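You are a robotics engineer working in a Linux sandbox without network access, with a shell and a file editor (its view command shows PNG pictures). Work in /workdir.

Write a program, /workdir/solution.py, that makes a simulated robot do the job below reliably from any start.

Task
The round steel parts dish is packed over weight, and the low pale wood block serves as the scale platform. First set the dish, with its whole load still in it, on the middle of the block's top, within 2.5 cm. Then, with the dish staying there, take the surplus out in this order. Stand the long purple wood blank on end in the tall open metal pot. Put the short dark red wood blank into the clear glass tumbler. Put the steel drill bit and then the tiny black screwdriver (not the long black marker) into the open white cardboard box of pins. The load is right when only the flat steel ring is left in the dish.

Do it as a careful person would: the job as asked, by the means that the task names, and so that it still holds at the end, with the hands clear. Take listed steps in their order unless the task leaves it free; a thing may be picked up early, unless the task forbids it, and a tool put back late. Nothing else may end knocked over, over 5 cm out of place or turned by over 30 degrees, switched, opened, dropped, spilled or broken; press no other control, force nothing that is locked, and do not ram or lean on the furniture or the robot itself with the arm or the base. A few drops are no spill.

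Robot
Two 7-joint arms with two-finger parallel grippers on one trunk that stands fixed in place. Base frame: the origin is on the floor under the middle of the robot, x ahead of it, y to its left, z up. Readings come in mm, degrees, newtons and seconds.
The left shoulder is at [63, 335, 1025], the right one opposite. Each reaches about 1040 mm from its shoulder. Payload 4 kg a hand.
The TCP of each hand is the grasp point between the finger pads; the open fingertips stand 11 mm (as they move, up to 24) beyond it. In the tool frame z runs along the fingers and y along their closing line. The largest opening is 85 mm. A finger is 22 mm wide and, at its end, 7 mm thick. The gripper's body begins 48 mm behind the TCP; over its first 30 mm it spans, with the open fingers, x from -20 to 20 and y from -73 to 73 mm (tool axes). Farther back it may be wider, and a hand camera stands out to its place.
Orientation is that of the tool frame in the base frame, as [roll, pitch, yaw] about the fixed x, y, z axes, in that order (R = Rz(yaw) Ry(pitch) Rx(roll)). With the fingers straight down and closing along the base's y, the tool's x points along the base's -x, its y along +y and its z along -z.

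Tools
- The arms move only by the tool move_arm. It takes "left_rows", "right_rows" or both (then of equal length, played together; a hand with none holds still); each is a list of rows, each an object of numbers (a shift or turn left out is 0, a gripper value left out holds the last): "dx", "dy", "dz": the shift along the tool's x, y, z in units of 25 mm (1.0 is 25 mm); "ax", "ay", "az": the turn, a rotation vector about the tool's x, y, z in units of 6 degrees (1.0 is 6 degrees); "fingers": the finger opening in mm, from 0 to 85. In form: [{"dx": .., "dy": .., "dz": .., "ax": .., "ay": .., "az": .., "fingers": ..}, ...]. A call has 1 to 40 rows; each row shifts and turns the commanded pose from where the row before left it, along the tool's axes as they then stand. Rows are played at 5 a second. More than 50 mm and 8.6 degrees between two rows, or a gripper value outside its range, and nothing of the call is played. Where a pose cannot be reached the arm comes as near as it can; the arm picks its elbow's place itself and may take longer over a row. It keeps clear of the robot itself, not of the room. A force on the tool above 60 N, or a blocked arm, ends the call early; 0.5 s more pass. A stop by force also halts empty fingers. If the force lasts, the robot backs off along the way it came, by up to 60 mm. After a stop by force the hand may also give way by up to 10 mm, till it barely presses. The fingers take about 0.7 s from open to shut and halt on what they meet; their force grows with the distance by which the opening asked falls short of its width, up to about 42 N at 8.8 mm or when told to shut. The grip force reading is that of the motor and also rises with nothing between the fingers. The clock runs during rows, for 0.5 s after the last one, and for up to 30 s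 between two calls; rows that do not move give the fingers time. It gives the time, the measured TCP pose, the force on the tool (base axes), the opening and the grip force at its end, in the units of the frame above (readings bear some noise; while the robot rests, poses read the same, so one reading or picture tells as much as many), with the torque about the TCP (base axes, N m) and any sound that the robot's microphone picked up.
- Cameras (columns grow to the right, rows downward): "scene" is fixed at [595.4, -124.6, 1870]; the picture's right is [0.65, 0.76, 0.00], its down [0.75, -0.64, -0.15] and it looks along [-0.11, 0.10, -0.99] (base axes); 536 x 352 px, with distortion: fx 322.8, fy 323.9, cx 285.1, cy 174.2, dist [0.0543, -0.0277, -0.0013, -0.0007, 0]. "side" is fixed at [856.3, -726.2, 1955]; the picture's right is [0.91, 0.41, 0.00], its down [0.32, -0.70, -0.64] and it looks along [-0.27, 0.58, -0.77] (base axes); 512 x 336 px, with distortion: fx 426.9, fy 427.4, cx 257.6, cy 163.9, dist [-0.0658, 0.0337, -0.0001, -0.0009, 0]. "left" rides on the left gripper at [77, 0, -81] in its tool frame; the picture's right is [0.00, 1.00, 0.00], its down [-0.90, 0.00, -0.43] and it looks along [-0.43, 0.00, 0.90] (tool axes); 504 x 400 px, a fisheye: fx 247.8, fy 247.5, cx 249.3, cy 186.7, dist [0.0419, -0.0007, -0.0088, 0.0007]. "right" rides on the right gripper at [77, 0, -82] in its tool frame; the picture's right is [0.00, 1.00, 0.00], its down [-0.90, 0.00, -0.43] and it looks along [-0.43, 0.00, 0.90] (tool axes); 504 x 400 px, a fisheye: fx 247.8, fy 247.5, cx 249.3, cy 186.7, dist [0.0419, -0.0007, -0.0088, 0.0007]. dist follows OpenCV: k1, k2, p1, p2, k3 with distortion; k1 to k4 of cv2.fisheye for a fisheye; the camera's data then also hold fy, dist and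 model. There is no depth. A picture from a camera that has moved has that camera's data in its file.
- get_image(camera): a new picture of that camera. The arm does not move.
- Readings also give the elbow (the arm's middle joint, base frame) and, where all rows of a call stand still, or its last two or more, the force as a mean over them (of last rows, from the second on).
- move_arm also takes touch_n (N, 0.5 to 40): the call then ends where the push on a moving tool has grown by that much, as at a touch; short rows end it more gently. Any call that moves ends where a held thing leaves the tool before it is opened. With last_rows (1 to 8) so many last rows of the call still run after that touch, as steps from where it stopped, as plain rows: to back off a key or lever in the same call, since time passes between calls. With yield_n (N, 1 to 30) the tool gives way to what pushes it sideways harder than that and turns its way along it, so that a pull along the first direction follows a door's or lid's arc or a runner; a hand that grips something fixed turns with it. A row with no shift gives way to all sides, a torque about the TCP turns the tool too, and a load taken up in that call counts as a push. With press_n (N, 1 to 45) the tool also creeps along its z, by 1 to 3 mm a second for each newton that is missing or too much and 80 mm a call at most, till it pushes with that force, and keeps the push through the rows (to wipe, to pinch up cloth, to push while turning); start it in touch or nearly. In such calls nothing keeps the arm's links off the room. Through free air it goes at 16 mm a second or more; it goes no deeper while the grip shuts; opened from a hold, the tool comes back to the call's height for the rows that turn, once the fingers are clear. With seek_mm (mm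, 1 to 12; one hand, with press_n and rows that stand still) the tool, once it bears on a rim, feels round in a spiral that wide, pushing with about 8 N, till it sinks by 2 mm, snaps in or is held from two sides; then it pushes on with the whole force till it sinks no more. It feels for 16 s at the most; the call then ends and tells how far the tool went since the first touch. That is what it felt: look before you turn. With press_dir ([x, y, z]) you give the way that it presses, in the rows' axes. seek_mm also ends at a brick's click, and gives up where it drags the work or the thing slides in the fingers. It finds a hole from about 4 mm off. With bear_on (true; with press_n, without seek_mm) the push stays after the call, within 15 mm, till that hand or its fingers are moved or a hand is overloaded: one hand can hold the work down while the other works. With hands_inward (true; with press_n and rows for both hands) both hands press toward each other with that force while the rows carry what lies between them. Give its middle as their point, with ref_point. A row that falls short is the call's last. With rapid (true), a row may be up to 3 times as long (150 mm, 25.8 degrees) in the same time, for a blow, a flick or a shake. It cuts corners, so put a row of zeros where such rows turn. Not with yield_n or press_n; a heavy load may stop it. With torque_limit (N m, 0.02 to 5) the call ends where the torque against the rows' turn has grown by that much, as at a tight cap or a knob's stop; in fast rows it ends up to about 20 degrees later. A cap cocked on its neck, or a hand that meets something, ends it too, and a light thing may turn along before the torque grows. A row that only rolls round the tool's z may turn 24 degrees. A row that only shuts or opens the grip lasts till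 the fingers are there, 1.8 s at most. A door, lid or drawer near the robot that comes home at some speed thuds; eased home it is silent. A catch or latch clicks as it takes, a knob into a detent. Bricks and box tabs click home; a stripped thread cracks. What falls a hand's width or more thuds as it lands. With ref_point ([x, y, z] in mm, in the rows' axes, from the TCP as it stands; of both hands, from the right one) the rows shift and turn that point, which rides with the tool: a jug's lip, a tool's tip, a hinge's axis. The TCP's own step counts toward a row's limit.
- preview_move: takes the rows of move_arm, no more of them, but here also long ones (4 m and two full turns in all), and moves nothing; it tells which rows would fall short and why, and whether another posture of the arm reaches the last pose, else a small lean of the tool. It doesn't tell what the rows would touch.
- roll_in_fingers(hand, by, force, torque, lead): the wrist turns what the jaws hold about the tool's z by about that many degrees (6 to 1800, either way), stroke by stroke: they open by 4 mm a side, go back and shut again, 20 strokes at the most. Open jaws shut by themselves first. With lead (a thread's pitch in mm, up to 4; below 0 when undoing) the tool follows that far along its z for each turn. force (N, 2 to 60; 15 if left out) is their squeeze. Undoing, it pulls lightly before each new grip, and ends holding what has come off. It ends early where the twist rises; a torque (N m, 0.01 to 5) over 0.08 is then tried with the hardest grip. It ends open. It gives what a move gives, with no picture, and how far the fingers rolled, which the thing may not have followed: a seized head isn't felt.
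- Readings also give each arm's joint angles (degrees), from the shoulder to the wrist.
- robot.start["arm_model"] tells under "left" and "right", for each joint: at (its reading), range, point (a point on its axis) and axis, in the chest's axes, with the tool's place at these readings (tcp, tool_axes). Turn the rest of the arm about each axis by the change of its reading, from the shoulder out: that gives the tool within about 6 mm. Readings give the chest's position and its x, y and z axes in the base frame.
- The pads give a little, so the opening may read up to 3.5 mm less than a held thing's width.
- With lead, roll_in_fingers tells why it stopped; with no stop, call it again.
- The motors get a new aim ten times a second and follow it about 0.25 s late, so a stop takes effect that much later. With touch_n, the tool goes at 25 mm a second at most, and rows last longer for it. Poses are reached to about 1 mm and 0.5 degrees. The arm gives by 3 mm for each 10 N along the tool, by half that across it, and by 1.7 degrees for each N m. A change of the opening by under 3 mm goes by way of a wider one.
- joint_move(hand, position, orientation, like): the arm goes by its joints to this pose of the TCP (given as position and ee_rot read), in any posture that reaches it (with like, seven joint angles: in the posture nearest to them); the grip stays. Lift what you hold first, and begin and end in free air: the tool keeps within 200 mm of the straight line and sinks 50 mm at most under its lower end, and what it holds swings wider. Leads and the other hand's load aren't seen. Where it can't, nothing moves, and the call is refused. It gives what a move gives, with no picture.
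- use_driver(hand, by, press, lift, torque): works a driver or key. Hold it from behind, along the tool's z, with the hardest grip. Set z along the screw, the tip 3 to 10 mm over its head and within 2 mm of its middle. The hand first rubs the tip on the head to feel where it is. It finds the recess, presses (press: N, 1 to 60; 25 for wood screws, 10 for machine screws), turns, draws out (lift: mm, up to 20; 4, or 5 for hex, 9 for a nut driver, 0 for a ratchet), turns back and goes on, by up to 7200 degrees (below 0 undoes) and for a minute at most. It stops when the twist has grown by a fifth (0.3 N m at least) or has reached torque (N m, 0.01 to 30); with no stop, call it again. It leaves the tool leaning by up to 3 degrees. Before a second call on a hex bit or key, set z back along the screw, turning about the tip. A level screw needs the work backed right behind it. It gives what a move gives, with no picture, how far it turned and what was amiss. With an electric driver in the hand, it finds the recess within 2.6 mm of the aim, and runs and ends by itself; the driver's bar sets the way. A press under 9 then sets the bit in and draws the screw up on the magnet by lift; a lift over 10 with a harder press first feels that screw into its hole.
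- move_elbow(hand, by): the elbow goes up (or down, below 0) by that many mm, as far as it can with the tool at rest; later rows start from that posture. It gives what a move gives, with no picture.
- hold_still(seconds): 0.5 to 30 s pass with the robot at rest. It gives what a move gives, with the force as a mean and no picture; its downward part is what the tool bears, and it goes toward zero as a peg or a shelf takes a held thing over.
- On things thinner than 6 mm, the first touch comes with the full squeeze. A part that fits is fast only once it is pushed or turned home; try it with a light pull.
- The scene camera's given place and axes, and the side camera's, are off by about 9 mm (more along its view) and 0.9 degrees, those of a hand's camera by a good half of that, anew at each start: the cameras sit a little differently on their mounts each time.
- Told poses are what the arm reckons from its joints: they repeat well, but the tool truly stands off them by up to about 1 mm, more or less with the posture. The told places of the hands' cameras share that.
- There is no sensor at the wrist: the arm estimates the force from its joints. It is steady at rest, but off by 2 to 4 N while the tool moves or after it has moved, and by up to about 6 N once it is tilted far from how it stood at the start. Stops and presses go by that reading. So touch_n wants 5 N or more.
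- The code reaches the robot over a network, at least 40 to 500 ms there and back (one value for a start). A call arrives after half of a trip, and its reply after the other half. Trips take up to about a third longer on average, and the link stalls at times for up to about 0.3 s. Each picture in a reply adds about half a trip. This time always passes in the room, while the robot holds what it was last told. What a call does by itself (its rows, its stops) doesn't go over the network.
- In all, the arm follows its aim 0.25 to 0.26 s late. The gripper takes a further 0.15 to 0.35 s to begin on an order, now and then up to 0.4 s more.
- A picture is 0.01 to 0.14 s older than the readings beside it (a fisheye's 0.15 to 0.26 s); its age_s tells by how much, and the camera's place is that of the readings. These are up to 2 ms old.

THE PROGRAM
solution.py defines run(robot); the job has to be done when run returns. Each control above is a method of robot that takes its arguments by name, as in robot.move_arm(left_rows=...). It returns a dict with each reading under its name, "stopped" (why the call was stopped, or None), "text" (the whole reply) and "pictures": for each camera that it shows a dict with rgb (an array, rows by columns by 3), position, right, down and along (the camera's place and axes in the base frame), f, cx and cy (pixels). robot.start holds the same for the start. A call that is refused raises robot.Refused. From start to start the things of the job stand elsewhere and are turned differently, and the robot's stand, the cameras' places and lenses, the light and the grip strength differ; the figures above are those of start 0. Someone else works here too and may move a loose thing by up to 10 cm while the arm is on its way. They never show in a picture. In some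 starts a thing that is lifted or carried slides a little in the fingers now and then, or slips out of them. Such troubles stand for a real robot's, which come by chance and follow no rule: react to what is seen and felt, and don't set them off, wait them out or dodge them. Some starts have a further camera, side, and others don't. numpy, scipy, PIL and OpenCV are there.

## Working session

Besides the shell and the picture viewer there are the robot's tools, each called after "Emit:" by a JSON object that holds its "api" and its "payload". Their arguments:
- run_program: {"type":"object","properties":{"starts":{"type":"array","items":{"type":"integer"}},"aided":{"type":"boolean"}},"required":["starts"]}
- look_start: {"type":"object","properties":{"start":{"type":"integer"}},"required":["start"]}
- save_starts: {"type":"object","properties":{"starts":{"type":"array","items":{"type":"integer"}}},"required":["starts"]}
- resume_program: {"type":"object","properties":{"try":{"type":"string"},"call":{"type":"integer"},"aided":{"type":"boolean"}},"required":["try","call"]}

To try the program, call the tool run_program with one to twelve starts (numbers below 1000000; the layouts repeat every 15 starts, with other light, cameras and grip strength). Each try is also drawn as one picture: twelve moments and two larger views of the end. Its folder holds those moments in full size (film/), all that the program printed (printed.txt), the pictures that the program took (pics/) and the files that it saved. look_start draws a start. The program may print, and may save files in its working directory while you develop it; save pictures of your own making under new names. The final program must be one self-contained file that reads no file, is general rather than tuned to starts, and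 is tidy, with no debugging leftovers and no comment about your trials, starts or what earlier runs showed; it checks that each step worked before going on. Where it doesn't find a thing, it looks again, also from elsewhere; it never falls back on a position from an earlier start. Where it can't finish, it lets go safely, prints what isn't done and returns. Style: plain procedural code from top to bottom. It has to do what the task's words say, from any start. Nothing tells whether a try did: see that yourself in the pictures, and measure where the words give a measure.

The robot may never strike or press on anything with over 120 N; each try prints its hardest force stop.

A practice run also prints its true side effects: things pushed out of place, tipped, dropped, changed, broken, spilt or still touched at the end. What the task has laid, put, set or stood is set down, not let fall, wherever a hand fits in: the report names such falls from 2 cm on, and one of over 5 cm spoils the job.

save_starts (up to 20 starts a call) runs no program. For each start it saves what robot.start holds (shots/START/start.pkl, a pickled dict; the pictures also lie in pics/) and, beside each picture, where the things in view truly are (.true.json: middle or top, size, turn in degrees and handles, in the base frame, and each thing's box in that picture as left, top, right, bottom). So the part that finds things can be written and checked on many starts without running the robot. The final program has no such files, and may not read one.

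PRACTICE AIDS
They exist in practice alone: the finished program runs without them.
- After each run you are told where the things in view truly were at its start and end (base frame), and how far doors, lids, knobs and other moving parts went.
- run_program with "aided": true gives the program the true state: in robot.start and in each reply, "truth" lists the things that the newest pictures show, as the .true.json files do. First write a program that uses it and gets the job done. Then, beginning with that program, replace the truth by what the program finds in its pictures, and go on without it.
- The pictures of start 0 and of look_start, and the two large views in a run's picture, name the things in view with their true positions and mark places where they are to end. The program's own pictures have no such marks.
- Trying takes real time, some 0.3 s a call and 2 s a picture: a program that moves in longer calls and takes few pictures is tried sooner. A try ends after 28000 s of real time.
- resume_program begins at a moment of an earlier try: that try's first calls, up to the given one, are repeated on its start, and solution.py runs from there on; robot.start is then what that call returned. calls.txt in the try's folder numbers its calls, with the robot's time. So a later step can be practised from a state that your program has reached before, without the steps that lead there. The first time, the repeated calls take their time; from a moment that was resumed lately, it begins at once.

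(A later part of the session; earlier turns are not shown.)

Emit:
{"api": "run_program", "payload": {"starts": [86,87,88,89,90,91,92,93,94,95,96,97]}}

```text
start 86: the program ran to its end; ended at 298 s after 200 calls; force stops 0; side effects: none; picture: runs/017_start86/film.png
truly, at the start (base frame, mm): steel parts dish middle [612.0, 170.0, 921.0], turned -90.0 degrees; low wood block middle [567.0, -301.0, 922.0], turned -51.0 degrees; purple wood blank middle [612.0, 169.0, 936.0], turned -90.0 degrees; tin pot middle [884.0, 30.0, 950.0], turned -35.0 degrees; red hardwood blank middle [642.0, 177.0, 924.0], turned -91.0 degrees; tumbler middle [687.0, -83.0, 946.0], turned 64.0 degrees; 20 mm Forstner bit middle [606.0, 148.0, 922.0], turned -109.0 degrees; box of panel pins middle [529.0, -149.0, 926.0], turned -130.0 degrees; mini screwdriver middle [612.0, 207.0, 918.0], turned -87.0 degrees; wax tin lid middle [582.0, 400.0, 931.0], turned -90.0 degrees; opener plate middle [612.0, 170.0, 915.0], turned -91.0 degrees; wax tin middle [582.0, 400.0, 916.0], turned -90.0 degrees
truly, at the end (base frame, mm): steel parts dish middle [567.0, -301.0, 966.0], turned -95.0 degrees; low wood block middle [567.0, -301.0, 922.0], turned -51.0 degrees; purple wood blank middle [885.0, 32.0, 967.0], turned 71.0 degrees; tin pot middle [884.0, 30.0, 950.0], turned -35.0 degrees; red hardwood blank middle [693.0, -80.0, 940.0], turned 30.0 degrees; tumbler middle [687.0, -83.0, 946.0], turned 64.0 degrees; 20 mm Forstner bit middle [533.0, -148.0, 911.0], turned -26.0 degrees; box of panel pins middle [529.0, -149.0, 926.0], turned -130.0 degrees; mini screwdriver middle [529.0, -151.0, 922.0], turned -39.0 degrees; black marker middle [546.0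, -482.0, 906.0], turned -167.0 degrees; wax tin lid middle [582.0, 400.0, 931.0], turned -90.0 degrees; black marker cap middle [532.0, -424.0, 907.0], turned -167.0 degrees; wax tin middle [582.0, 400.0, 916.0], turned -90.0 degrees; opener plate middle [566.0, -301.0, 960.0], turned -96.0 degrees; cotton rag middle [595.0, 608.0, 901.0], its own corners [[482.0, 697.0, 901.0], [504.0, 501.0, 901.0], [701.0, 522.0, 901.0], [680.0, 718.0, 901.0]], 100% lying open
truly, parts that move: right finish cupboard door turns from 0 (shut) to 108 (open) degrees: 0 at the start, 0 to 0 on the way, 0 at the end; top tool unit drawer slides from 0 (shut) to 475 (open) mm: 0 at the start, 0 to 0 on the way, 0 at the end
Done: only the ring is left in the dish on the block.

start 87: the program ran to its end; ended at 441 s after 320 calls; force stops 0; side effects: blank red on the floor; mini driver on the floor; dish on the floor; plate on the floor; blank on the floor; bit on the floor; picture: runs/017_start87/film.png
truly, at the start (base frame, mm): steel parts dish middle [612.0, 120.0, 921.0], turned -90.0 degrees; low wood block middle [468.0, -333.0, 922.0], turned -36.0 degrees; purple wood blank middle [612.0, 119.0, 936.0], turned -90.0 degrees; tin pot middle [684.0, -171.0, 950.0], turned 34.0 degrees; red hardwood blank middle [642.0, 127.0, 924.0], turned -91.0 degrees; tumbler middle [556.0, -202.0, 946.0], turned -18.0 degrees; 20 mm Forstner bit middle [606.0, 98.0, 922.0], turned -109.0 degrees; box of panel pins middle [524.0, -80.0, 926.0], turned 153.0 degrees; mini screwdriver middle [612.0, 157.0, 918.0], turned -87.0 degrees; opener plate middle [612.0, 120.0, 915.0], turned -91.0 degrees; wax tin lid middle [582.0, 350.0, 931.0], turned -90.0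 degrees; wax tin middle [582.0, 350.0, 916.0], turned -90.0 degrees
truly, at the end (base frame, mm): steel parts dish middle [200.0, -1097.0, 21.0], turned -167.0 degrees; low wood block middle [474.0, -330.0, 922.0], turned -37.0 degrees; purple wood blank middle [-11.0, -756.0, 11.0], turned 86.0 degrees; tin pot middle [684.0, -171.0, 950.0], turned 34.0 degrees; red hardwood blank middle [256.0, -628.0, 10.0], turned -73.0 degrees; tumbler middle [556.0, -202.0, 946.0], turned -18.0 degrees; 20 mm Forstner bit middle [400.0, -399.0, 8.0], turned 60.0 degrees; box of panel pins middle [524.0, -80.0, 926.0], turned 153.0 degrees; mini screwdriver middle [-112.0, -476.0, 5.0], turned -176.0 degrees; black marker cap middle [532.0, -474.0, 907.0], turned -167.0 degrees; black marker middle [546.0, -532.0, 906.0], turned -167.0 degrees; wax tin lid middle [582.0, 350.0, 931.0], turned -90.0 degrees; cotton rag middle [595.0, 558.0, 901.0], its own corners [[482.0, 647.0, 901.0], [504.0, 451.0, 901.0], [701.0, 472.0, 901.0], [680.0, 668.0, 901.0]], 100% lying open; wax tin middle [582.0, 350.0, 916.0], turned -90.0 degrees
truly, parts that move: top tool unit drawer slides from 0 (shut) to 475 (open) mm: 0 at the start, 0 to 0 on the way, 0 at the end
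Not done: dish to block; purple to pot; red to tumbler; bit to box; screwdriver to box

start 88: the program ran to its end; ended at 296 s after 200 calls; force stops 0; side effects: none; picture: runs/017_start88/film.png
truly, at the start (base frame, mm): steel parts dish middle [712.0, 170.0, 921.0], turned -90.0 degrees; low wood block middle [608.0, -133.0, 922.0], turned -81.0 degrees; purple wood blank middle [712.0, 169.0, 936.0], turned -90.0 degrees; tin pot middle [864.0, 90.0, 950.0], turned 24.0 degrees; red hardwood blank middle [742.0, 177.0, 924.0], turned -91.0 degrees; tumbler middle [754.0, -420.0, 946.0], turned 151.0 degrees; 20 mm Forstner bit middle [706.0, 148.0, 922.0], turned -109.0 degrees; box of panel pins middle [771.0, -80.0, 926.0], turned 149.0 degrees; mini screwdriver middle [712.0, 207.0, 918.0], turned -87.0 degrees
truly, at the end (base frame, mm): steel parts dish middle [606.0, -135.0, 966.0], turned -86.0 degrees; low wood block middle [608.0, -133.0, 922.0], turned -81.0 degrees; purple wood blank middle [865.0, 90.0, 967.0], turned -160.0 degrees; tin pot middle [864.0, 90.0, 950.0], turned 24.0 degrees; red hardwood blank middle [762.0, -421.0, 941.0], turned -1.0 degrees; tumbler middle [754.0, -420.0, 946.0], turned 151.0 degrees; 20 mm Forstner bit middle [774.0, -85.0, 911.0], turned -107.0 degrees; box of panel pins middle [771.0, -80.0, 926.0], turned 149.0 degrees; mini screwdriver middle [784.0, -56.0, 908.0], turned -123.0 degrees; black marker cap middle [632.0, -424.0, 907.0], turned -167.0 degrees; black marker middle [646.0, -483.0, 906.0], turned -167.0 degrees; wax tin lid middle [682.0, 400.0, 931.0], turned -90.0 degrees; wax tin middle [682.0, 400.0, 916.0], turned -90.0 degrees; cotton rag middle [695.0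, 608.0, 901.0], its own corners [[582.0, 697.0, 901.0], [604.0, 501.0, 901.0], [801.0, 522.0, 901.0], [780.0, 718.0, 901.0]], 100% lying open
truly, parts that move: right finish cupboard door turns from 0 (shut) to 108 (open) degrees: 0 at the start, 0 to 0 on the way, 0 at the end; top tool unit drawer slides from 0 (shut) to 475 (open) mm: 0 at the start, 0 to 0 on the way, 0 at the end; second tool unit drawer slides from 0 (shut) to 475 (open) mm: 0 at the start, 0 to 0 on the way, 0 at the end
Done: only the ring is left in the dish on the block.

start 89: the program ran to its end; ended at 377 s after 220 calls; force stops 0; side effects: none; picture: runs/017_start89/film.png
truly, at the start (base frame, mm): steel parts dish middle [612.0, 170.0, 921.0], turned -90.0 degrees; low wood block middle [662.0, -244.0, 922.0], turned -100.0 degrees; purple wood blank middle [612.0, 169.0, 936.0], turned -90.0 degrees; tin pot middle [745.0, -4.0, 950.0], turned 106.0 degrees; red hardwood blank middle [642.0, 177.0, 924.0], turned -91.0 degrees; tumbler middle [480.0, -264.0, 946.0], turned -90.0 degrees; 20 mm Forstner bit middle [606.0, 148.0, 922.0], turned -109.0 degrees; box of panel pins middle [608.0, 7.0, 926.0], turned 133.0 degrees; mini screwdriver middle [612.0, 207.0, 918.0], turned -87.0 degrees; opener plate middle [612.0, 170.0, 915.0], turned -91.0 degrees; wax tin lid middle [582.0, 400.0, 931.0], turned -90.0 degrees; wax tin middle [582.0, 400.0, 916.0], turned -90.0 degrees
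truly, at the end (base frame, mm): steel parts dish middle [662.0, -246.0, 966.0], turned -92.0 degrees; low wood block middle [662.0, -244.0, 922.0], turned -100.0 degrees; purple wood blank middle [747.0, -1.0, 967.0], turned 54.0 degrees; tin pot middle [745.0, -4.0, 950.0], turned 106.0 degrees; red hardwood blank middle [480.0, -264.0, 922.0], turned 180.0 degrees; tumbler middle [480.0, -264.0, 946.0], turned -90.0 degrees; 20 mm Forstner bit middle [610.0, 1.0, 911.0], turned -123.0 degrees; box of panel pins middle [608.0, 7.0, 926.0], turned 133.0 degrees; mini screwdriver middle [614.0, 6.0, 918.0], turned -126.0 degrees; black marker middle [546.0, -482.0, 906.0], turned -167.0 degrees; wax tin lid middle [582.0, 400.0, 931.0], turned -90.0 degrees; black marker cap middle [532.0, -424.0, 907.0], turned -167.0 degrees; wax tin middle [582.0, 400.0, 916.0], turned -90.0 degrees; cotton rag middle [595.0, 608.0, 901.0], its own corners [[482.0, 697.0, 901.0], [504.0, 501.0, 901.0], [701.0, 522.0, 901.0], [680.0, 718.0, 901.0]], 100% lying open; opener plate middle [662.0, -246.0, 960.0], turned -94.0 degrees
Done: only the ring is left in the dish on the block.

start 90: the program ran to its end; ended at 344 s after 200 calls; force stops 0; side effects: none; picture: runs/017_start90/film.png
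truly, at the start (base frame, mm): steel parts dish middle [662.0, 170.0, 921.0], turned -90.0 degrees; low wood block middle [526.0, -184.0, 922.0], turned 122.0 degrees; purple wood blank middle [662.0, 169.0, 936.0], turned -90.0 degrees; tin pot middle [666.0, -72.0, 950.0], turned 108.0 degrees; red hardwood blank middle [692.0, 177.0, 924.0], turned -91.0 degrees; tumbler middle [538.0, -325.0, 946.0], turned 100.0 degrees; 20 mm Forstner bit middle [656.0, 148.0, 922.0], turned -109.0 degrees; box of panel pins middle [508.0, 47.0, 926.0], turned -102.0 degrees; mini screwdriver middle [662.0, 207.0, 918.0], turned -87.0 degrees
truly, at the end (base frame, mm): steel parts dish middle [527.0, -184.0, 966.0], turned -87.0 degrees; low wood block middle [526.0, -184.0, 922.0], turned 122.0 degrees; purple wood blank middle [665.0, -73.0, 967.0], turned 166.0 degrees; tin pot middle [666.0, -72.0, 950.0], turned 108.0 degrees; red hardwood blank middle [538.0, -322.0, 922.0], turned 3.0 degrees; tumbler middle [539.0, -324.0, 946.0], turned 101.0 degrees; 20 mm Forstner bit middle [510.0, 52.0, 911.0], turned 2.0 degrees; box of panel pins middle [508.0, 47.0, 926.0], turned -102.0 degrees; mini screwdriver middle [510.0, 49.0, 922.0], turned -12.0 degrees; black marker middle [596.0, -483.0, 906.0], turned -167.0 degrees; black marker cap middle [582.0, -424.0, 907.0], turned -167.0 degrees; wax tin lid middle [632.0, 400.0, 931.0], turned -90.0 degrees; wax tin middle [632.0, 400.0, 916.0], turned -90.0 degrees; cotton rag middle [645.0, 608.0, 901.0], its own corners [[532.0, 697.0, 901.0], [554.0, 501.0, 901.0], [751.0, 522.0, 901.0], [730.0, 718.0, 901.0]], 100% lying open; opener plate middle [524.0, -183.0, 960.0], turned -88.0 degrees
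truly, parts that move: top tool unit drawer slides from 0 (shut) to 475 (open) mm: 0 at the start, 0 to 0 on the way, 0 at the end
Done: only the ring is left in the dish on the block.

start 91: the program ran to its end; ended at 312 s after 202 calls; force stops 0; side effects: none; picture: runs/017_start91/film.png
truly, at the start (base frame, mm): steel parts dish middle [612.0, 170.0, 921.0], turned -90.0 degrees; low wood block middle [646.0, -51.0, 922.0], turned 99.0 degrees; purple wood blank middle [612.0, 169.0, 936.0], turned -90.0 degrees; tin pot middle [829.0, 223.0, 950.0], turned 80.0 degrees; red hardwood blank middle [642.0, 177.0, 924.0], turned -91.0 degrees; tumbler middle [583.0, -301.0, 946.0], turned -175.0 degrees; 20 mm Forstner bit middle [606.0, 148.0, 922.0], turned -109.0 degrees; box of panel pins middle [463.0, 202.0, 926.0], turned -77.0 degrees; mini screwdriver middle [612.0, 207.0, 918.0], turned -87.0 degrees; opener plate middle [612.0, 170.0, 915.0], turned -91.0 degrees; wax tin lid middle [582.0, 400.0, 931.0], turned -90.0 degrees; wax tin middle [582.0, 400.0, 916.0], turned -90.0 degrees
truly, at the end (base frame, mm): steel parts dish middle [645.0, -51.0, 966.0], turned -87.0 degrees; low wood block middle [646.0, -51.0, 922.0], turned 99.0 degrees; purple wood blank middle [829.0, 223.0, 967.0], turned 98.0 degrees; tin pot middle [829.0, 223.0, 950.0], turned 80.0 degrees; red hardwood blank middle [584.0, -302.0, 922.0], turned 2.0 degrees; tumbler middle [584.0, -301.0, 946.0], turned -174.0 degrees; 20 mm Forstner bit middle [463.0, 206.0, 911.0], turned -154.0 degrees; box of panel pins middle [463.0, 202.0, 926.0], turned -77.0 degrees; mini screwdriver middle [491.0, 209.0, 908.0], turned -166.0 degrees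; black marker middle [546.0, -482.0, 906.0], turned -167.0 degrees; wax tin lid middle [582.0, 400.0, 931.0], turned -90.0 degrees; black marker cap middle [532.0, -424.0, 907.0], turned -167.0 degrees; wax tin middle [582.0, 400.0, 916.0], turned -90.0 degrees; cotton rag middle [595.0, 608.0, 901.0], its own corners [[482.0, 697.0, 901.0], [504.0, 501.0, 901.0], [701.0, 522.0, 901.0], [679.0, 718.0, 901.0]], 100% lying open
Done: only the ring is left in the dish on the block.

start 92: the program ran to its end; ended at 311 s after 200 calls; force stops 0; side effects: none; picture: runs/017_start92/film.png
truly, at the start (base frame, mm): steel parts dish middle [612.0, 120.0, 921.0], turned -90.0 degrees; low wood block middle [674.0, -199.0, 922.0], turned 174.0 degrees; purple wood blank middle [612.0, 119.0, 936.0], turned -90.0 degrees; tin pot middle [873.0, -188.0, 950.0], turned 22.0 degrees; red hardwood blank middle [642.0, 127.0, 924.0], turned -91.0 degrees; tumbler middle [517.0, -235.0, 946.0], turned -103.0 degrees; 20 mm Forstner bit middle [606.0, 98.0, 922.0], turned -109.0 degrees; box of panel pins middle [472.0, -101.0, 926.0], turned 4.0 degrees; mini screwdriver middle [612.0, 157.0, 918.0], turned -87.0 degrees; opener plate middle [612.0, 120.0, 915.0], turned -91.0 degrees; wax tin lid middle [582.0, 350.0, 931.0], turned -90.0 degrees; wax tin middle [582.0, 350.0, 916.0], turned -90.0 degrees
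truly, at the end (base frame, mm): steel parts dish middle [675.0, -198.0, 966.0], turned -91.0 degrees; low wood block middle [674.0, -199.0, 922.0], turned 175.0 degrees; purple wood blank middle [873.0, -185.0, 967.0], turned 80.0 degrees; tin pot middle [873.0, -188.0, 950.0], turned 22.0 degrees; red hardwood blank middle [516.0, -234.0, 922.0], turned -1.0 degrees; tumbler middle [517.0, -234.0, 946.0], turned -102.0 degrees; 20 mm Forstner bit middle [472.0, -98.0, 911.0], turned -71.0 degrees; box of panel pins middle [472.0, -101.0, 926.0], turned 4.0 degrees; mini screwdriver middle [471.0, -104.0, 918.0], turned -90.0 degrees; black marker cap middle [532.0, -474.0, 907.0], turned -167.0 degrees; black marker middle [546.0, -532.0, 906.0], turned -167.0 degrees; wax tin lid middle [582.0, 350.0, 931.0], turned -90.0 degrees; cotton rag middle [595.0, 558.0, 901.0], its own corners [[482.0, 647.0, 901.0], [504.0, 451.0, 901.0], [701.0, 472.0, 901.0], [680.0, 668.0, 901.0]], 100% lying open; wax tin middle [582.0, 350.0, 916.0], turned -90.0 degrees
Done: only the ring is left in the dish on the block.

start 93: the program ran to its end; ended at 297 s after 200 calls; force stops 0; side effects: none; picture: runs/017_start93/film.png
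truly, at the start (base frame, mm): steel parts dish middle [662.0, 120.0, 921.0], turned -90.0 degrees; low wood block middle [672.0, -270.0, 922.0], turned 139.0 degrees; purple wood blank middle [662.0, 119.0, 936.0], turned -90.0 degrees; tin pot middle [938.0, -80.0, 950.0], turned 67.0 degrees; red hardwood blank middle [692.0, 127.0, 924.0], turned -91.0 degrees; tumbler middle [521.0, -194.0, 946.0], turned 8.0 degrees; 20 mm Forstner bit middle [656.0, 98.0, 922.0], turned -109.0 degrees; box of panel pins middle [732.0, -90.0, 926.0], turned -51.0 degrees; mini screwdriver middle [662.0, 157.0, 918.0], turned -87.0 degrees; opener plate middle [662.0, 120.0, 915.0], turned -91.0 degrees; wax tin lid middle [632.0, 350.0, 931.0], turned -90.0 degrees; wax tin middle [632.0, 350.0, 916.0], turned -90.0 degrees
truly, at the end (base frame, mm): steel parts dish middle [670.0, -271.0, 966.0], turned -111.0 degrees; low wood block middle [672.0, -270.0, 922.0], turned 139.0 degrees; purple wood blank middle [942.0, -80.0, 967.0], turned 9.0 degrees; tin pot middle [938.0, -80.0, 950.0], turned 67.0 degrees; red hardwood blank middle [521.0, -195.0, 922.0], turned 32.0 degrees; tumbler middle [521.0, -194.0, 946.0], turned 8.0 degrees; 20 mm Forstner bit middle [742.0, -75.0, 911.0], turned 48.0 degrees; box of panel pins middle [732.0, -90.0, 926.0], turned -51.0 degrees; mini screwdriver middle [711.0, -110.0, 908.0], turned 42.0 degrees; black marker cap middle [582.0, -474.0, 907.0], turned -167.0 degrees; black marker middle [596.0, -533.0, 906.0], turned -167.0 degrees; wax tin lid middle [632.0, 350.0, 931.0], turned -90.0 degrees; cotton rag middle [645.0, 558.0, 901.0], its own corners [[532.0, 647.0, 901.0], [554.0, 451.0, 901.0], [751.0, 472.0, 901.0],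 [730.0, 668.0, 901.0]], 100% lying open; wax tin middle [632.0, 350.0, 916.0], turned -90.0 degrees; opener plate middle [670.0, -271.0, 960.0], turned -111.0 degrees
truly, parts that move: right finish cupboard door turns from 0 (shut) to 108 (open) degrees: 0 at the start, 0 to 0 on the way, 0 at the end; top tool unit drawer slides from 0 (shut) to 475 (open) mm: 0 at the start, 0 to 0 on the way, 0 at the end
Done: only the ring is left in the dish on the block.

start 94: the program ran to its end; ended at 308 s after 202 calls; force stops 0; side effects: none; picture: runs/017_start94/film.png
truly, at the start (base frame, mm): steel parts dish middle [662.0, 170.0, 921.0], turned -90.0 degrees; low wood block middle [616.0, -8.0, 922.0], turned 158.0 degrees; purple wood blank middle [662.0, 169.0, 936.0], turned -90.0 degrees; tin pot middle [943.0, 31.0, 950.0], turned -146.0 degrees; red hardwood blank middle [692.0, 177.0, 924.0], turned -91.0 degrees; tumbler middle [543.0, -249.0, 946.0], turned -124.0 degrees; 20 mm Forstner bit middle [656.0, 148.0, 922.0], turned -109.0 degrees; box of panel pins middle [509.0, 202.0, 926.0], turned 77.0 degrees; mini screwdriver middle [662.0, 207.0, 918.0], turned -87.0 degrees; opener plate middle [662.0, 170.0, 915.0], turned -91.0 degrees
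truly, at the end (base frame, mm): steel parts dish middle [615.0, -9.0, 966.0], turned -88.0 degrees; low wood block middle [617.0, -8.0, 922.0], turned 159.0 degrees; purple wood blank middle [946.0, 32.0, 967.0], turned 28.0 degrees; tin pot middle [943.0, 31.0, 950.0], turned -147.0 degrees; red hardwood blank middle [542.0, -250.0, 922.0], turned 1.0 degrees; tumbler middle [543.0, -249.0, 946.0], turned -124.0 degrees; 20 mm Forstner bit middle [506.0, 202.0, 911.0], turned -1.0 degrees; box of panel pins middle [509.0, 202.0, 926.0], turned 77.0 degrees; mini screwdriver middle [508.0, 204.0, 921.0], turned 162.0 degrees; black marker middle [596.0, -482.0, 906.0], turned -167.0 degrees; black marker cap middle [582.0, -424.0, 907.0], turned -167.0 degrees; wax tin lid middle [632.0, 400.0, 931.0], turned -90.0 degrees; wax tin middle [632.0, 400.0, 916.0], turned -90.0 degrees; cotton rag middle [645.0, 608.0, 901.0], its own corners [[532.0, 697.0, 901.0], [554.0, 501.0, 901.0], [751.0, 522.0, 901.0], [729.0, 718.0, 901.0]], 100% lying open
truly, parts that move: right finish cupboard door turns from 0 (shut) to 108 (open) degrees: 0 at the start, 0 to 0 on the way, 0 at the end; top tool unit drawer slides from 0 (shut) to 475 (open) mm: 0 at the start, 0 to 0 on the way, 0 at the end
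Done: only the ring is left in the dish on the block.

start 95: the program ran to its end; ended at 308 s after 200 calls; force stops 0; side effects: none; picture: runs/017_start95/film.png
truly, at the start (base frame, mm): steel parts dish middle [612.0, 120.0, 921.0], turned -90.0 degrees; low wood block middle [491.0, -180.0, 922.0], turned 89.0 degrees; purple wood blank middle [612.0, 119.0, 936.0], turned -90.0 degrees; tin pot middle [896.0, 82.0, 950.0], turned -166.0 degrees; red hardwood blank middle [642.0, 127.0, 924.0], turned -91.0 degrees; tumbler middle [677.0, -228.0, 946.0], turned 2.0 degrees; 20 mm Forstner bit middle [606.0, 98.0, 922.0], turned -109.0 degrees; box of panel pins middle [549.0, -59.0, 926.0], turned 67.0 degrees; mini screwdriver middle [612.0, 157.0, 918.0], turned -87.0 degrees; opener plate middle [612.0, 120.0, 915.0], turned -91.0 degrees; wax tin lid middle [582.0, 350.0, 931.0], turned -90.0 degrees; wax tin middle [582.0, 350.0, 916.0], turned -90.0 degrees
truly, at the end (base frame, mm): steel parts dish middle [492.0, -182.0, 966.0], turned -94.0 degrees; low wood block middle [491.0, -180.0, 922.0], turned 89.0 degrees; purple wood blank middle [899.0, 82.0, 967.0], turned -29.0 degrees; tin pot middle [896.0, 82.0, 950.0], turned -166.0 degrees; red hardwood blank middle [676.0, -231.0, 922.0], turned -3.0 degrees; tumbler middle [677.0, -228.0, 946.0], turned 2.0 degrees; 20 mm Forstner bit middle [547.0, -56.0, 911.0], turned -9.0 degrees; box of panel pins middle [549.0, -59.0, 926.0], turned 67.0 degrees; mini screwdriver middle [547.0, -57.0, 922.0], turned -20.0 degrees; black marker cap middle [532.0, -474.0, 907.0], turned -167.0 degrees; black marker middle [546.0, -532.0, 906.0], turned -167.0 degrees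; wax tin lid middle [582.0, 350.0, 931.0], turned -90.0 degrees; cotton rag middle [595.0, 558.0, 901.0], its own corners [[482.0, 647.0, 901.0], [504.0, 451.0, 901.0], [701.0, 472.0, 901.0], [680.0, 668.0, 901.0]], 100% lying open; wax tin middle [582.0, 350.0, 916.0], turned -90.0 degrees; opener plate middle [492.0, -181.0, 960.0], turned -97.0 degrees
truly, parts that move: top tool unit drawer slides from 0 (shut) to 475 (open) mm: 0 at the start, 0 to 0 on the way, 0 at the end
Done: only the ring is left in the dish on the block.

start 96: the program ran to its end; ended at 382 s after 231 calls; force stops 0; side effects: none; picture: runs/017_start96/film.png
truly, at the start (base frame, mm): steel parts dish middle [662.0, 170.0, 921.0], turned -90.0 degrees; low wood block middle [551.0, -130.0, 922.0], turned 126.0 degrees; purple wood blank middle [662.0, 169.0, 936.0], turned -90.0 degrees; tin pot middle [845.0, -130.0, 950.0], turned 117.0 degrees; red hardwood blank middle [692.0, 177.0, 924.0], turned -91.0 degrees; tumbler middle [518.0, -318.0, 946.0], turned -161.0 degrees; 20 mm Forstner bit middle [656.0, 148.0, 922.0], turned -109.0 degrees; box of panel pins middle [629.0, 33.0, 926.0], turned 10.0 degrees; mini screwdriver middle [662.0, 207.0, 918.0], turned -87.0 degrees
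truly, at the end (base frame, mm): steel parts dish middle [549.0, -130.0, 966.0], turned -86.0 degrees; low wood block middle [551.0, -130.0, 922.0], turned 126.0 degrees; purple wood blank middle [846.0, -129.0, 967.0], turned 133.0 degrees; tin pot middle [845.0, -130.0, 950.0], turned 117.0 degrees; red hardwood blank middle [518.0, -317.0, 922.0], turned -2.0 degrees; tumbler middle [518.0, -318.0, 946.0], turned -161.0 degrees; 20 mm Forstner bit middle [577.0, -18.0, 911.0], turned 97.0 degrees; box of panel pins middle [581.0, -16.0, 926.0], turned 14.0 degrees; mini screwdriver middle [584.0, -45.0, 908.0], turned 105.0 degrees; black marker middle [596.0, -483.0, 906.0], turned -167.0 degrees; black marker cap middle [582.0, -424.0, 907.0], turned -167.0 degrees; wax tin lid middle [632.0, 400.0, 931.0], turned -90.0 degrees; wax tin middle [632.0, 400.0, 916.0], turned -90.0 degrees; cotton rag middle [645.0, 608.0, 901.0], its own corners [[532.0, 697.0, 901.0], [554.0, 501.0, 901.0], [751.0, 522.0, 901.0], [730.0, 718.0, 901.0]], 100% lying open
truly, parts that move: top tool unit drawer slides from 0 (shut) to 475 (open) mm: 0 at the start, 0 to 0 on the way, 0 at the end
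Done: only the ring is left in the dish on the block.

start 97: the program ran to its end; ended at 383 s after 202 calls; force stops 0; side effects: none; picture: runs/017_start97/film.png
truly, at the start (base frame, mm): steel parts dish middle [662.0, 170.0, 921.0], turned -90.0 degrees; low wood block middle [526.0, -83.0, 922.0], turned 115.0 degrees; purple wood blank middle [662.0, 169.0, 936.0], turned -90.0 degrees; tin pot middle [914.0, -12.0, 950.0], turned 90.0 degrees; red hardwood blank middle [692.0, 177.0, 924.0], turned -91.0 degrees; tumbler middle [699.0, -202.0, 946.0], turned 159.0 degrees; 20 mm Forstner bit middle [656.0, 148.0, 922.0], turned -109.0 degrees; box of panel pins middle [633.0, -8.0, 926.0], turned 92.0 degrees; mini screwdriver middle [662.0, 207.0, 918.0], turned -87.0 degrees
truly, at the end (base frame, mm): steel parts dish middle [525.0, -83.0, 966.0], turned -88.0 degrees; low wood block middle [526.0, -83.0, 922.0], turned 115.0 degrees; purple wood blank middle [916.0, -12.0, 967.0], turned 1.0 degrees; tin pot middle [914.0, -12.0, 950.0], turned 90.0 degrees; red hardwood blank middle [698.0, -204.0, 922.0], turned 1.0 degrees; tumbler middle [699.0, -202.0, 946.0], turned 159.0 degrees; 20 mm Forstner bit middle [632.0, -8.0, 911.0], turned -164.0 degrees; box of panel pins middle [633.0, -8.0, 926.0], turned 92.0 degrees; mini screwdriver middle [632.0, -6.0, 922.0], turned -178.0 degrees; black marker middle [596.0, -482.0, 906.0], turned -167.0 degrees; black marker cap middle [582.0, -424.0, 907.0], turned -167.0 degrees; wax tin lid middle [632.0, 400.0, 931.0], turned -90.0 degrees; wax tin middle [632.0, 400.0, 916.0], turned -90.0 degrees; cotton rag middle [645.0, 608.0, 901.0], its own corners [[532.0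, 697.0, 901.0], [554.0, 501.0, 901.0], [751.0, 522.0, 901.0], [729.0, 718.0, 901.0]], 100% lying open
truly, parts that move: right finish cupboard door turns from 0 (shut) to 108 (open) degrees: 0 at the start, 0 to 0 on the way, 0 at the end; top tool unit drawer slides from 0 (shut) to 475 (open) mm: 0 at the start, 0 to 0 on the way, 0 at the end
Done: only the ring is left in the dish on the block.
```

```bash
cd /workdir; md5sum solution.py dev/final_candidate.py; ls runs/017_start87 runs/017_start87/film runs/017_start87/pics; cat runs/017_start87/calls.txt | cut -c1-220; cat runs/017_start87/printed.txt
```

```text
b278b91c0ac7fbc83baf02f86060e771  solution.py
b278b91c0ac7fbc83baf02f86060e771  dev/final_candidate.py
runs/017_start87:
calls.txt
film
film.png
pics
printed.txt
solution.py

runs/017_start87/film:
00_0s.png
01_20s.png
02_46s.png
03_66s.png
04_89s.png
05_130s.png
06_162s.png
07_205s.png
08_255s.png
09_319s.png
10_373s.png
11_441s.png

runs/017_start87/pics:
000_left.json
000_left.png
000_right.json
000_right.png
000_scene.json
000_scene.png
000_side.json
000_side.png
001_scene.json
001_scene.png
007_left.json
007_left.png
012_left.json
012_left.png
019_right.json
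019_right.png
024_right.json
024_right.png
029_right.json
029_right.png
033_right.json
033_right.png
038_right.json
038_right.png
039_scene.json
039_scene.png
045_scene.json
045_scene.png
050_right.json
050_right.png
055_right.json
055_right.png
065_right.json
065_right.png
069_right.json
069_right.png
074_right.json
074_right.png
080_right.json
080_right.png
084_right.json
084_right.png
089_right.json
089_right.png
094_right.json
094_right.png
099_right.json
099_right.png
103_right.json
103_right.png
108_right.json
108_right.png
113_right.json
113_right.png
117_right.json
117_right.png
122_right.json
122_right.png
126_right.json
126_right.png
133_left.json
133_left.png
137_left.json
137_left.png
144_right.json
144_right.png
148_right.json
148_right.png
153_right.json
153_right.png
157_right.json
157_right.png
161_right.json
161_right.png
166_right.json
166_right.png
173_left.json
173_left.png
177_left.json
177_left.png
184_right.json
184_right.png
188_right.json
188_right.png
192_right.json
192_right.png
197_right.json
197_right.png
201_right.json
201_right.png
205_right.json
205_right.png
210_right.json
210_right.png
216_left.json
216_left.png
220_left.json
220_left.png
227_right.json
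227_right.png
231_right.json
231_right.png
235_right.json
235_right.png
240_right.json
240_right.png
244_right.json
244_right.png
248_right.json
248_right.png
255_left.json
255_left.png
259_left.json
259_left.png
265_right.json
265_right.png
270_right.json
270_right.png
274_right.json
274_right.png
278_right.json
278_right.png
282_right.json
282_right.png
287_right.json
287_right.png
291_right.json
291_right.png
297_left.json
297_left.png
302_left.json
302_left.png
308_right.json
308_right.png
312_right.json
312_right.png
316_right.json
316_right.png
321_right.json
321_right.png
325_right.json
325_right.png
329_right.json
329_right.png
335_left.json
335_left.png
340_left.json
340_left.png
346_right.json
346_right.png
350_right.json
350_right.png
355_right.json
355_right.png
1 0.1 s get_image
2 3.5 s move_arm
3 3.6 s preview_move
4 6.7 s move_arm
5 7.8 s hold_still
6 8.0 s get_image
7 8.2 s preview_move
8 11.0 s move_arm
9 12.1 s hold_still
10 12.3 s get_image
11 12.8 s preview_move
12 16.6 s move_arm
13 16.8 s preview_move
14 19.6 s move_arm
15 20.7 s hold_still
16 20.9 s get_image
17 21.1 s preview_move
18 24.0 s move_arm
19 25.1 s hold_still
20 25.3 s get_image
21 29.5 s preview_move
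22 32.8 s move_arm
23 33.9 s hold_still
24 34.0 s get_image
25 34.2 s preview_move
26 36.5 s move_arm
27 37.6 s hold_still
28 37.8 s get_image
29 46.5 s preview_move
30 50.1 s move_arm
31 51.2 s hold_still
32 51.4 s get_image
33 51.7 s get_image
34 53.0 s move_arm
35 55.0 s move_arm
36 56.7 s move_arm
37 58.9 s move_arm
38 59.1 s get_image
39 59.3 s preview_move
40 65.7 s move_arm
41 66.8 s hold_still
42 66.9 s get_image
43 67.3 s preview_move
44 70.1 s move_arm
45 71.3 s hold_still
46 71.4 s get_image
47 72.7 s move_arm
48 74.6 s move_arm
49 76.0 s move_arm
50 77.6 s move_arm
51 77.9 s preview_move
52 81.9 s move_arm
53 83.0 s hold_still
54 83.2 s get_image
55 83.7 s preview_move
56 85.7 s move_arm
57 86.9 s hold_still
58 87.0 s get_image
59 87.2 s preview_move
60 89.5 s move_arm
61 90.6 s hold_still
62 90.7 s get_image
63 105.1 s preview_move
64 109.5 s move_arm
65 110.6 s hold_still
66 110.8 s get_image
67 111.2 s preview_move
68 113.7 s move_arm
69 114.8 s hold_still
70 114.9 s get_image
71 115.2 s preview_move
72 117.4 s move_arm
73 118.5 s hold_still
74 118.7 s get_image
75 129.9 s preview_move
76 133.5 s move_arm
77 134.7 s hold_still
78 134.8 s get_image
79 135.2 s preview_move
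80 138.7 s move_arm
81 139.8 s hold_still
82 140.0 s get_image
83 140.2 s preview_move
84 143.1 s move_arm
85 144.3 s hold_still
86 144.4 s get_image
87 153.7 s preview_move
88 157.1 s move_arm
89 158.2 s hold_still
90 158.5 s get_image
91 158.9 s preview_move
92 161.8 s move_arm
93 162.9 s hold_still
94 163.0 s get_image
95 163.3 s preview_move
96 166.1 s move_arm
97 167.2 s hold_still
98 167.4 s get_image
99 168.7 s preview_move
100 170.8 s move_arm
101 171.9 s hold_still
102 172.0 s get_image
103 172.2 s preview_move
104 174.7 s move_arm
105 175.8 s hold_still
106 175.9 s get_image
107 177.1 s preview_move
108 180.1 s move_arm
109 180.3 s preview_move
110 182.9 s move_arm
111 184.0 s hold_still
112 184.2 s get_image
113 184.4 s preview_move
114 187.2 s move_arm
115 188.4 s hold_still
116 188.5 s get_image
117 188.8 s preview_move
118 192.3 s move_arm
119 192.4 s preview_move
120 195.1 s move_arm
121 196.2 s hold_still
122 196.3 s get_image
123 196.6 s preview_move
124 199.4 s move_arm
125 200.6 s hold_still
126 200.7 s get_image
127 201.8 s preview_move
128 204.9 s move_arm
129 206.0 s hold_still
130 206.1 s get_image
131 206.4 s preview_move
132 208.8 s move_arm
133 209.9 s hold_still
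134 210.2 s get_image
135 211.4 s preview_move
136 213.7 s move_arm
137 214.9 s hold_still
138 215.0 s get_image
139 215.9 s preview_move
140 217.9 s move_arm
141 219.0 s hold_still
142 219.2 s get_image
143 219.9 s preview_move
144 222.6 s move_arm
145 222.7 s preview_move
146 226.2 s move_arm
147 227.3 s hold_still
148 227.5 s get_image
149 227.7 s preview_move
150 230.5 s move_arm
151 231.7 s hold_still
152 231.8 s get_image
153 232.0 s preview_move
154 236.1 s move_arm
155 236.2 s preview_move
156 239.6 s move_arm
157 240.8 s hold_still
158 240.9 s get_image
159 241.1 s preview_move
160 244.0 s move_arm
161 245.2 s hold_still
162 245.3 s get_image
163 246.4 s preview_move
164 249.8 s move_arm
165 251.0 s hold_still
166 251.1 s get_image
167 252.0 s preview_move
168 254.8 s move_arm
169 255.9 s hold_still
170 256.0 s get_image
171 256.2 s preview_move
172 258.6 s move_arm
173 259.7 s hold_still
174 259.8 s get_image
175 261.1 s preview_move
176 263.4 s move_arm
177 264.5 s hold_still
178 264.7 s get_image
179 264.9 s preview_move
180 267.3 s move_arm
181 268.4 s hold_still
182 268.6 s get_image
183 269.6 s preview_move
184 273.0 s move_arm
185 273.2 s preview_move
186 276.2 s move_arm
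187 277.4 s hold_still
188 277.5 s get_image
189 277.7 s preview_move
190 280.6 s move_arm
191 281.7 s hold_still
192 281.8 s get_image
193 282.1 s preview_move
194 285.9 s move_arm
195 286.0 s preview_move
196 289.1 s move_arm
197 290.2 s hold_still
198 290.3 s get_image
199 290.5 s preview_move
200 293.4 s move_arm
201 294.5 s hold_still
202 294.6 s get_image
203 295.5 s preview_move
204 298.9 s move_arm
205 300.1 s hold_still
206 300.2 s get_image
207 300.5 s preview_move
208 303.1 s move_arm
209 304.2 s hold_still
210 304.4 s get_image
211 305.6 s preview_move
212 307.8 s move_arm
213 308.9 s hold_still
214 309.1 s get_image
215 309.8 s preview_move
216 311.9 s move_arm
217 313.0 s hold_still
218 313.2 s get_image
219 313.9 s preview_move
220 316.5 s move_arm
221 316.6 s preview_move
222 319.3 s move_arm
223 320.4 s hold_still
224 320.6 s get_image
225 320.8 s preview_move
226 323.6 s move_arm
227 324.7 s hold_still
228 324.9 s get_image
229 325.1 s preview_move
230 328.5 s move_arm
231 328.6 s preview_move
232 331.3 s move_arm
233 332.4 s hold_still
234 332.6 s get_image
235 332.8 s preview_move
236 335.6 s move_arm
237 336.8 s hold_still
238 336.9 s get_image
239 337.7 s preview_move
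240 341.1 s move_arm
241 342.3 s hold_still
242 342.4 s get_image
243 343.1 s preview_move
244 346.0 s move_arm
245 347.1 s hold_still
246 347.3 s get_image
247 347.5 s preview_move
248 350.1 s move_arm
249 351.3 s hold_still
250 351.4 s get_image
251 352.5 s preview_move
252 354.5 s move_arm
253 355.6 s hold_still
254 355.8 s get_image
255 356.0 s preview_move
256 358.6 s move_arm
257 359.8 s hold_still
258 359.9 s get_image
259 360.9 s preview_move
260 364.3 s move_arm
261 364.5 s preview_move
262 367.9 s move_arm
263 369.1 s hold_still
264 369.2 s get_image
265 369.4 s preview_move
266 372.3 s move_arm
267 373.5 s hold_still
268 373.6 s get_image
269 374.0 s preview_move
270 378.1 s move_arm
271 378.2 s preview_move
272 381.6 s move_arm
273 382.8 s hold_still
274 382.9 s get_image
275 383.1 s preview_move
276 385.9 s move_arm
277 387.1 s hold_still
278 387.2 s get_image
279 388.4 s preview_move
280 391.9 s move_arm
281 393.0 s hold_still
282 393.1 s get_image
283 393.4 s preview_move
284 395.8 s move_arm
285 396.9 s hold_still
286 397.1 s get_image
287 398.3 s preview_move
288 400.5 s move_arm
289 401.6 s hold_still
290 401.8 s get_image
291 402.6 s preview_move
292 404.6 s move_arm
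293 405.8 s hold_still
294 405.9 s get_image
295 406.6 s preview_move
296 409.3 s move_arm
297 409.4 s preview_move
298 412.5 s move_arm
299 413.6 s hold_still
300 413.8 s get_image
301 414.0 s preview_move
302 416.8 s move_arm
303 418.0 s hold_still
304 418.1 s get_image
305 418.3 s preview_move
306 422.1 s move_arm
307 422.3 s preview_move
308 425.3 s move_arm
309 426.5 s hold_still
310 426.6 s get_image
311 426.8 s preview_move
312 429.7 s move_arm
313 430.8 s hold_still
314 431.0 s get_image
315 431.9 s preview_move
316 435.4 s move_arm
317 436.5 s hold_still
318 436.6 s get_image
319 437.3 s preview_move
320 440.5 s move_arm
Not done: dish to block; purple to pot; red to tumbler; bit to box; screwdriver to box
```

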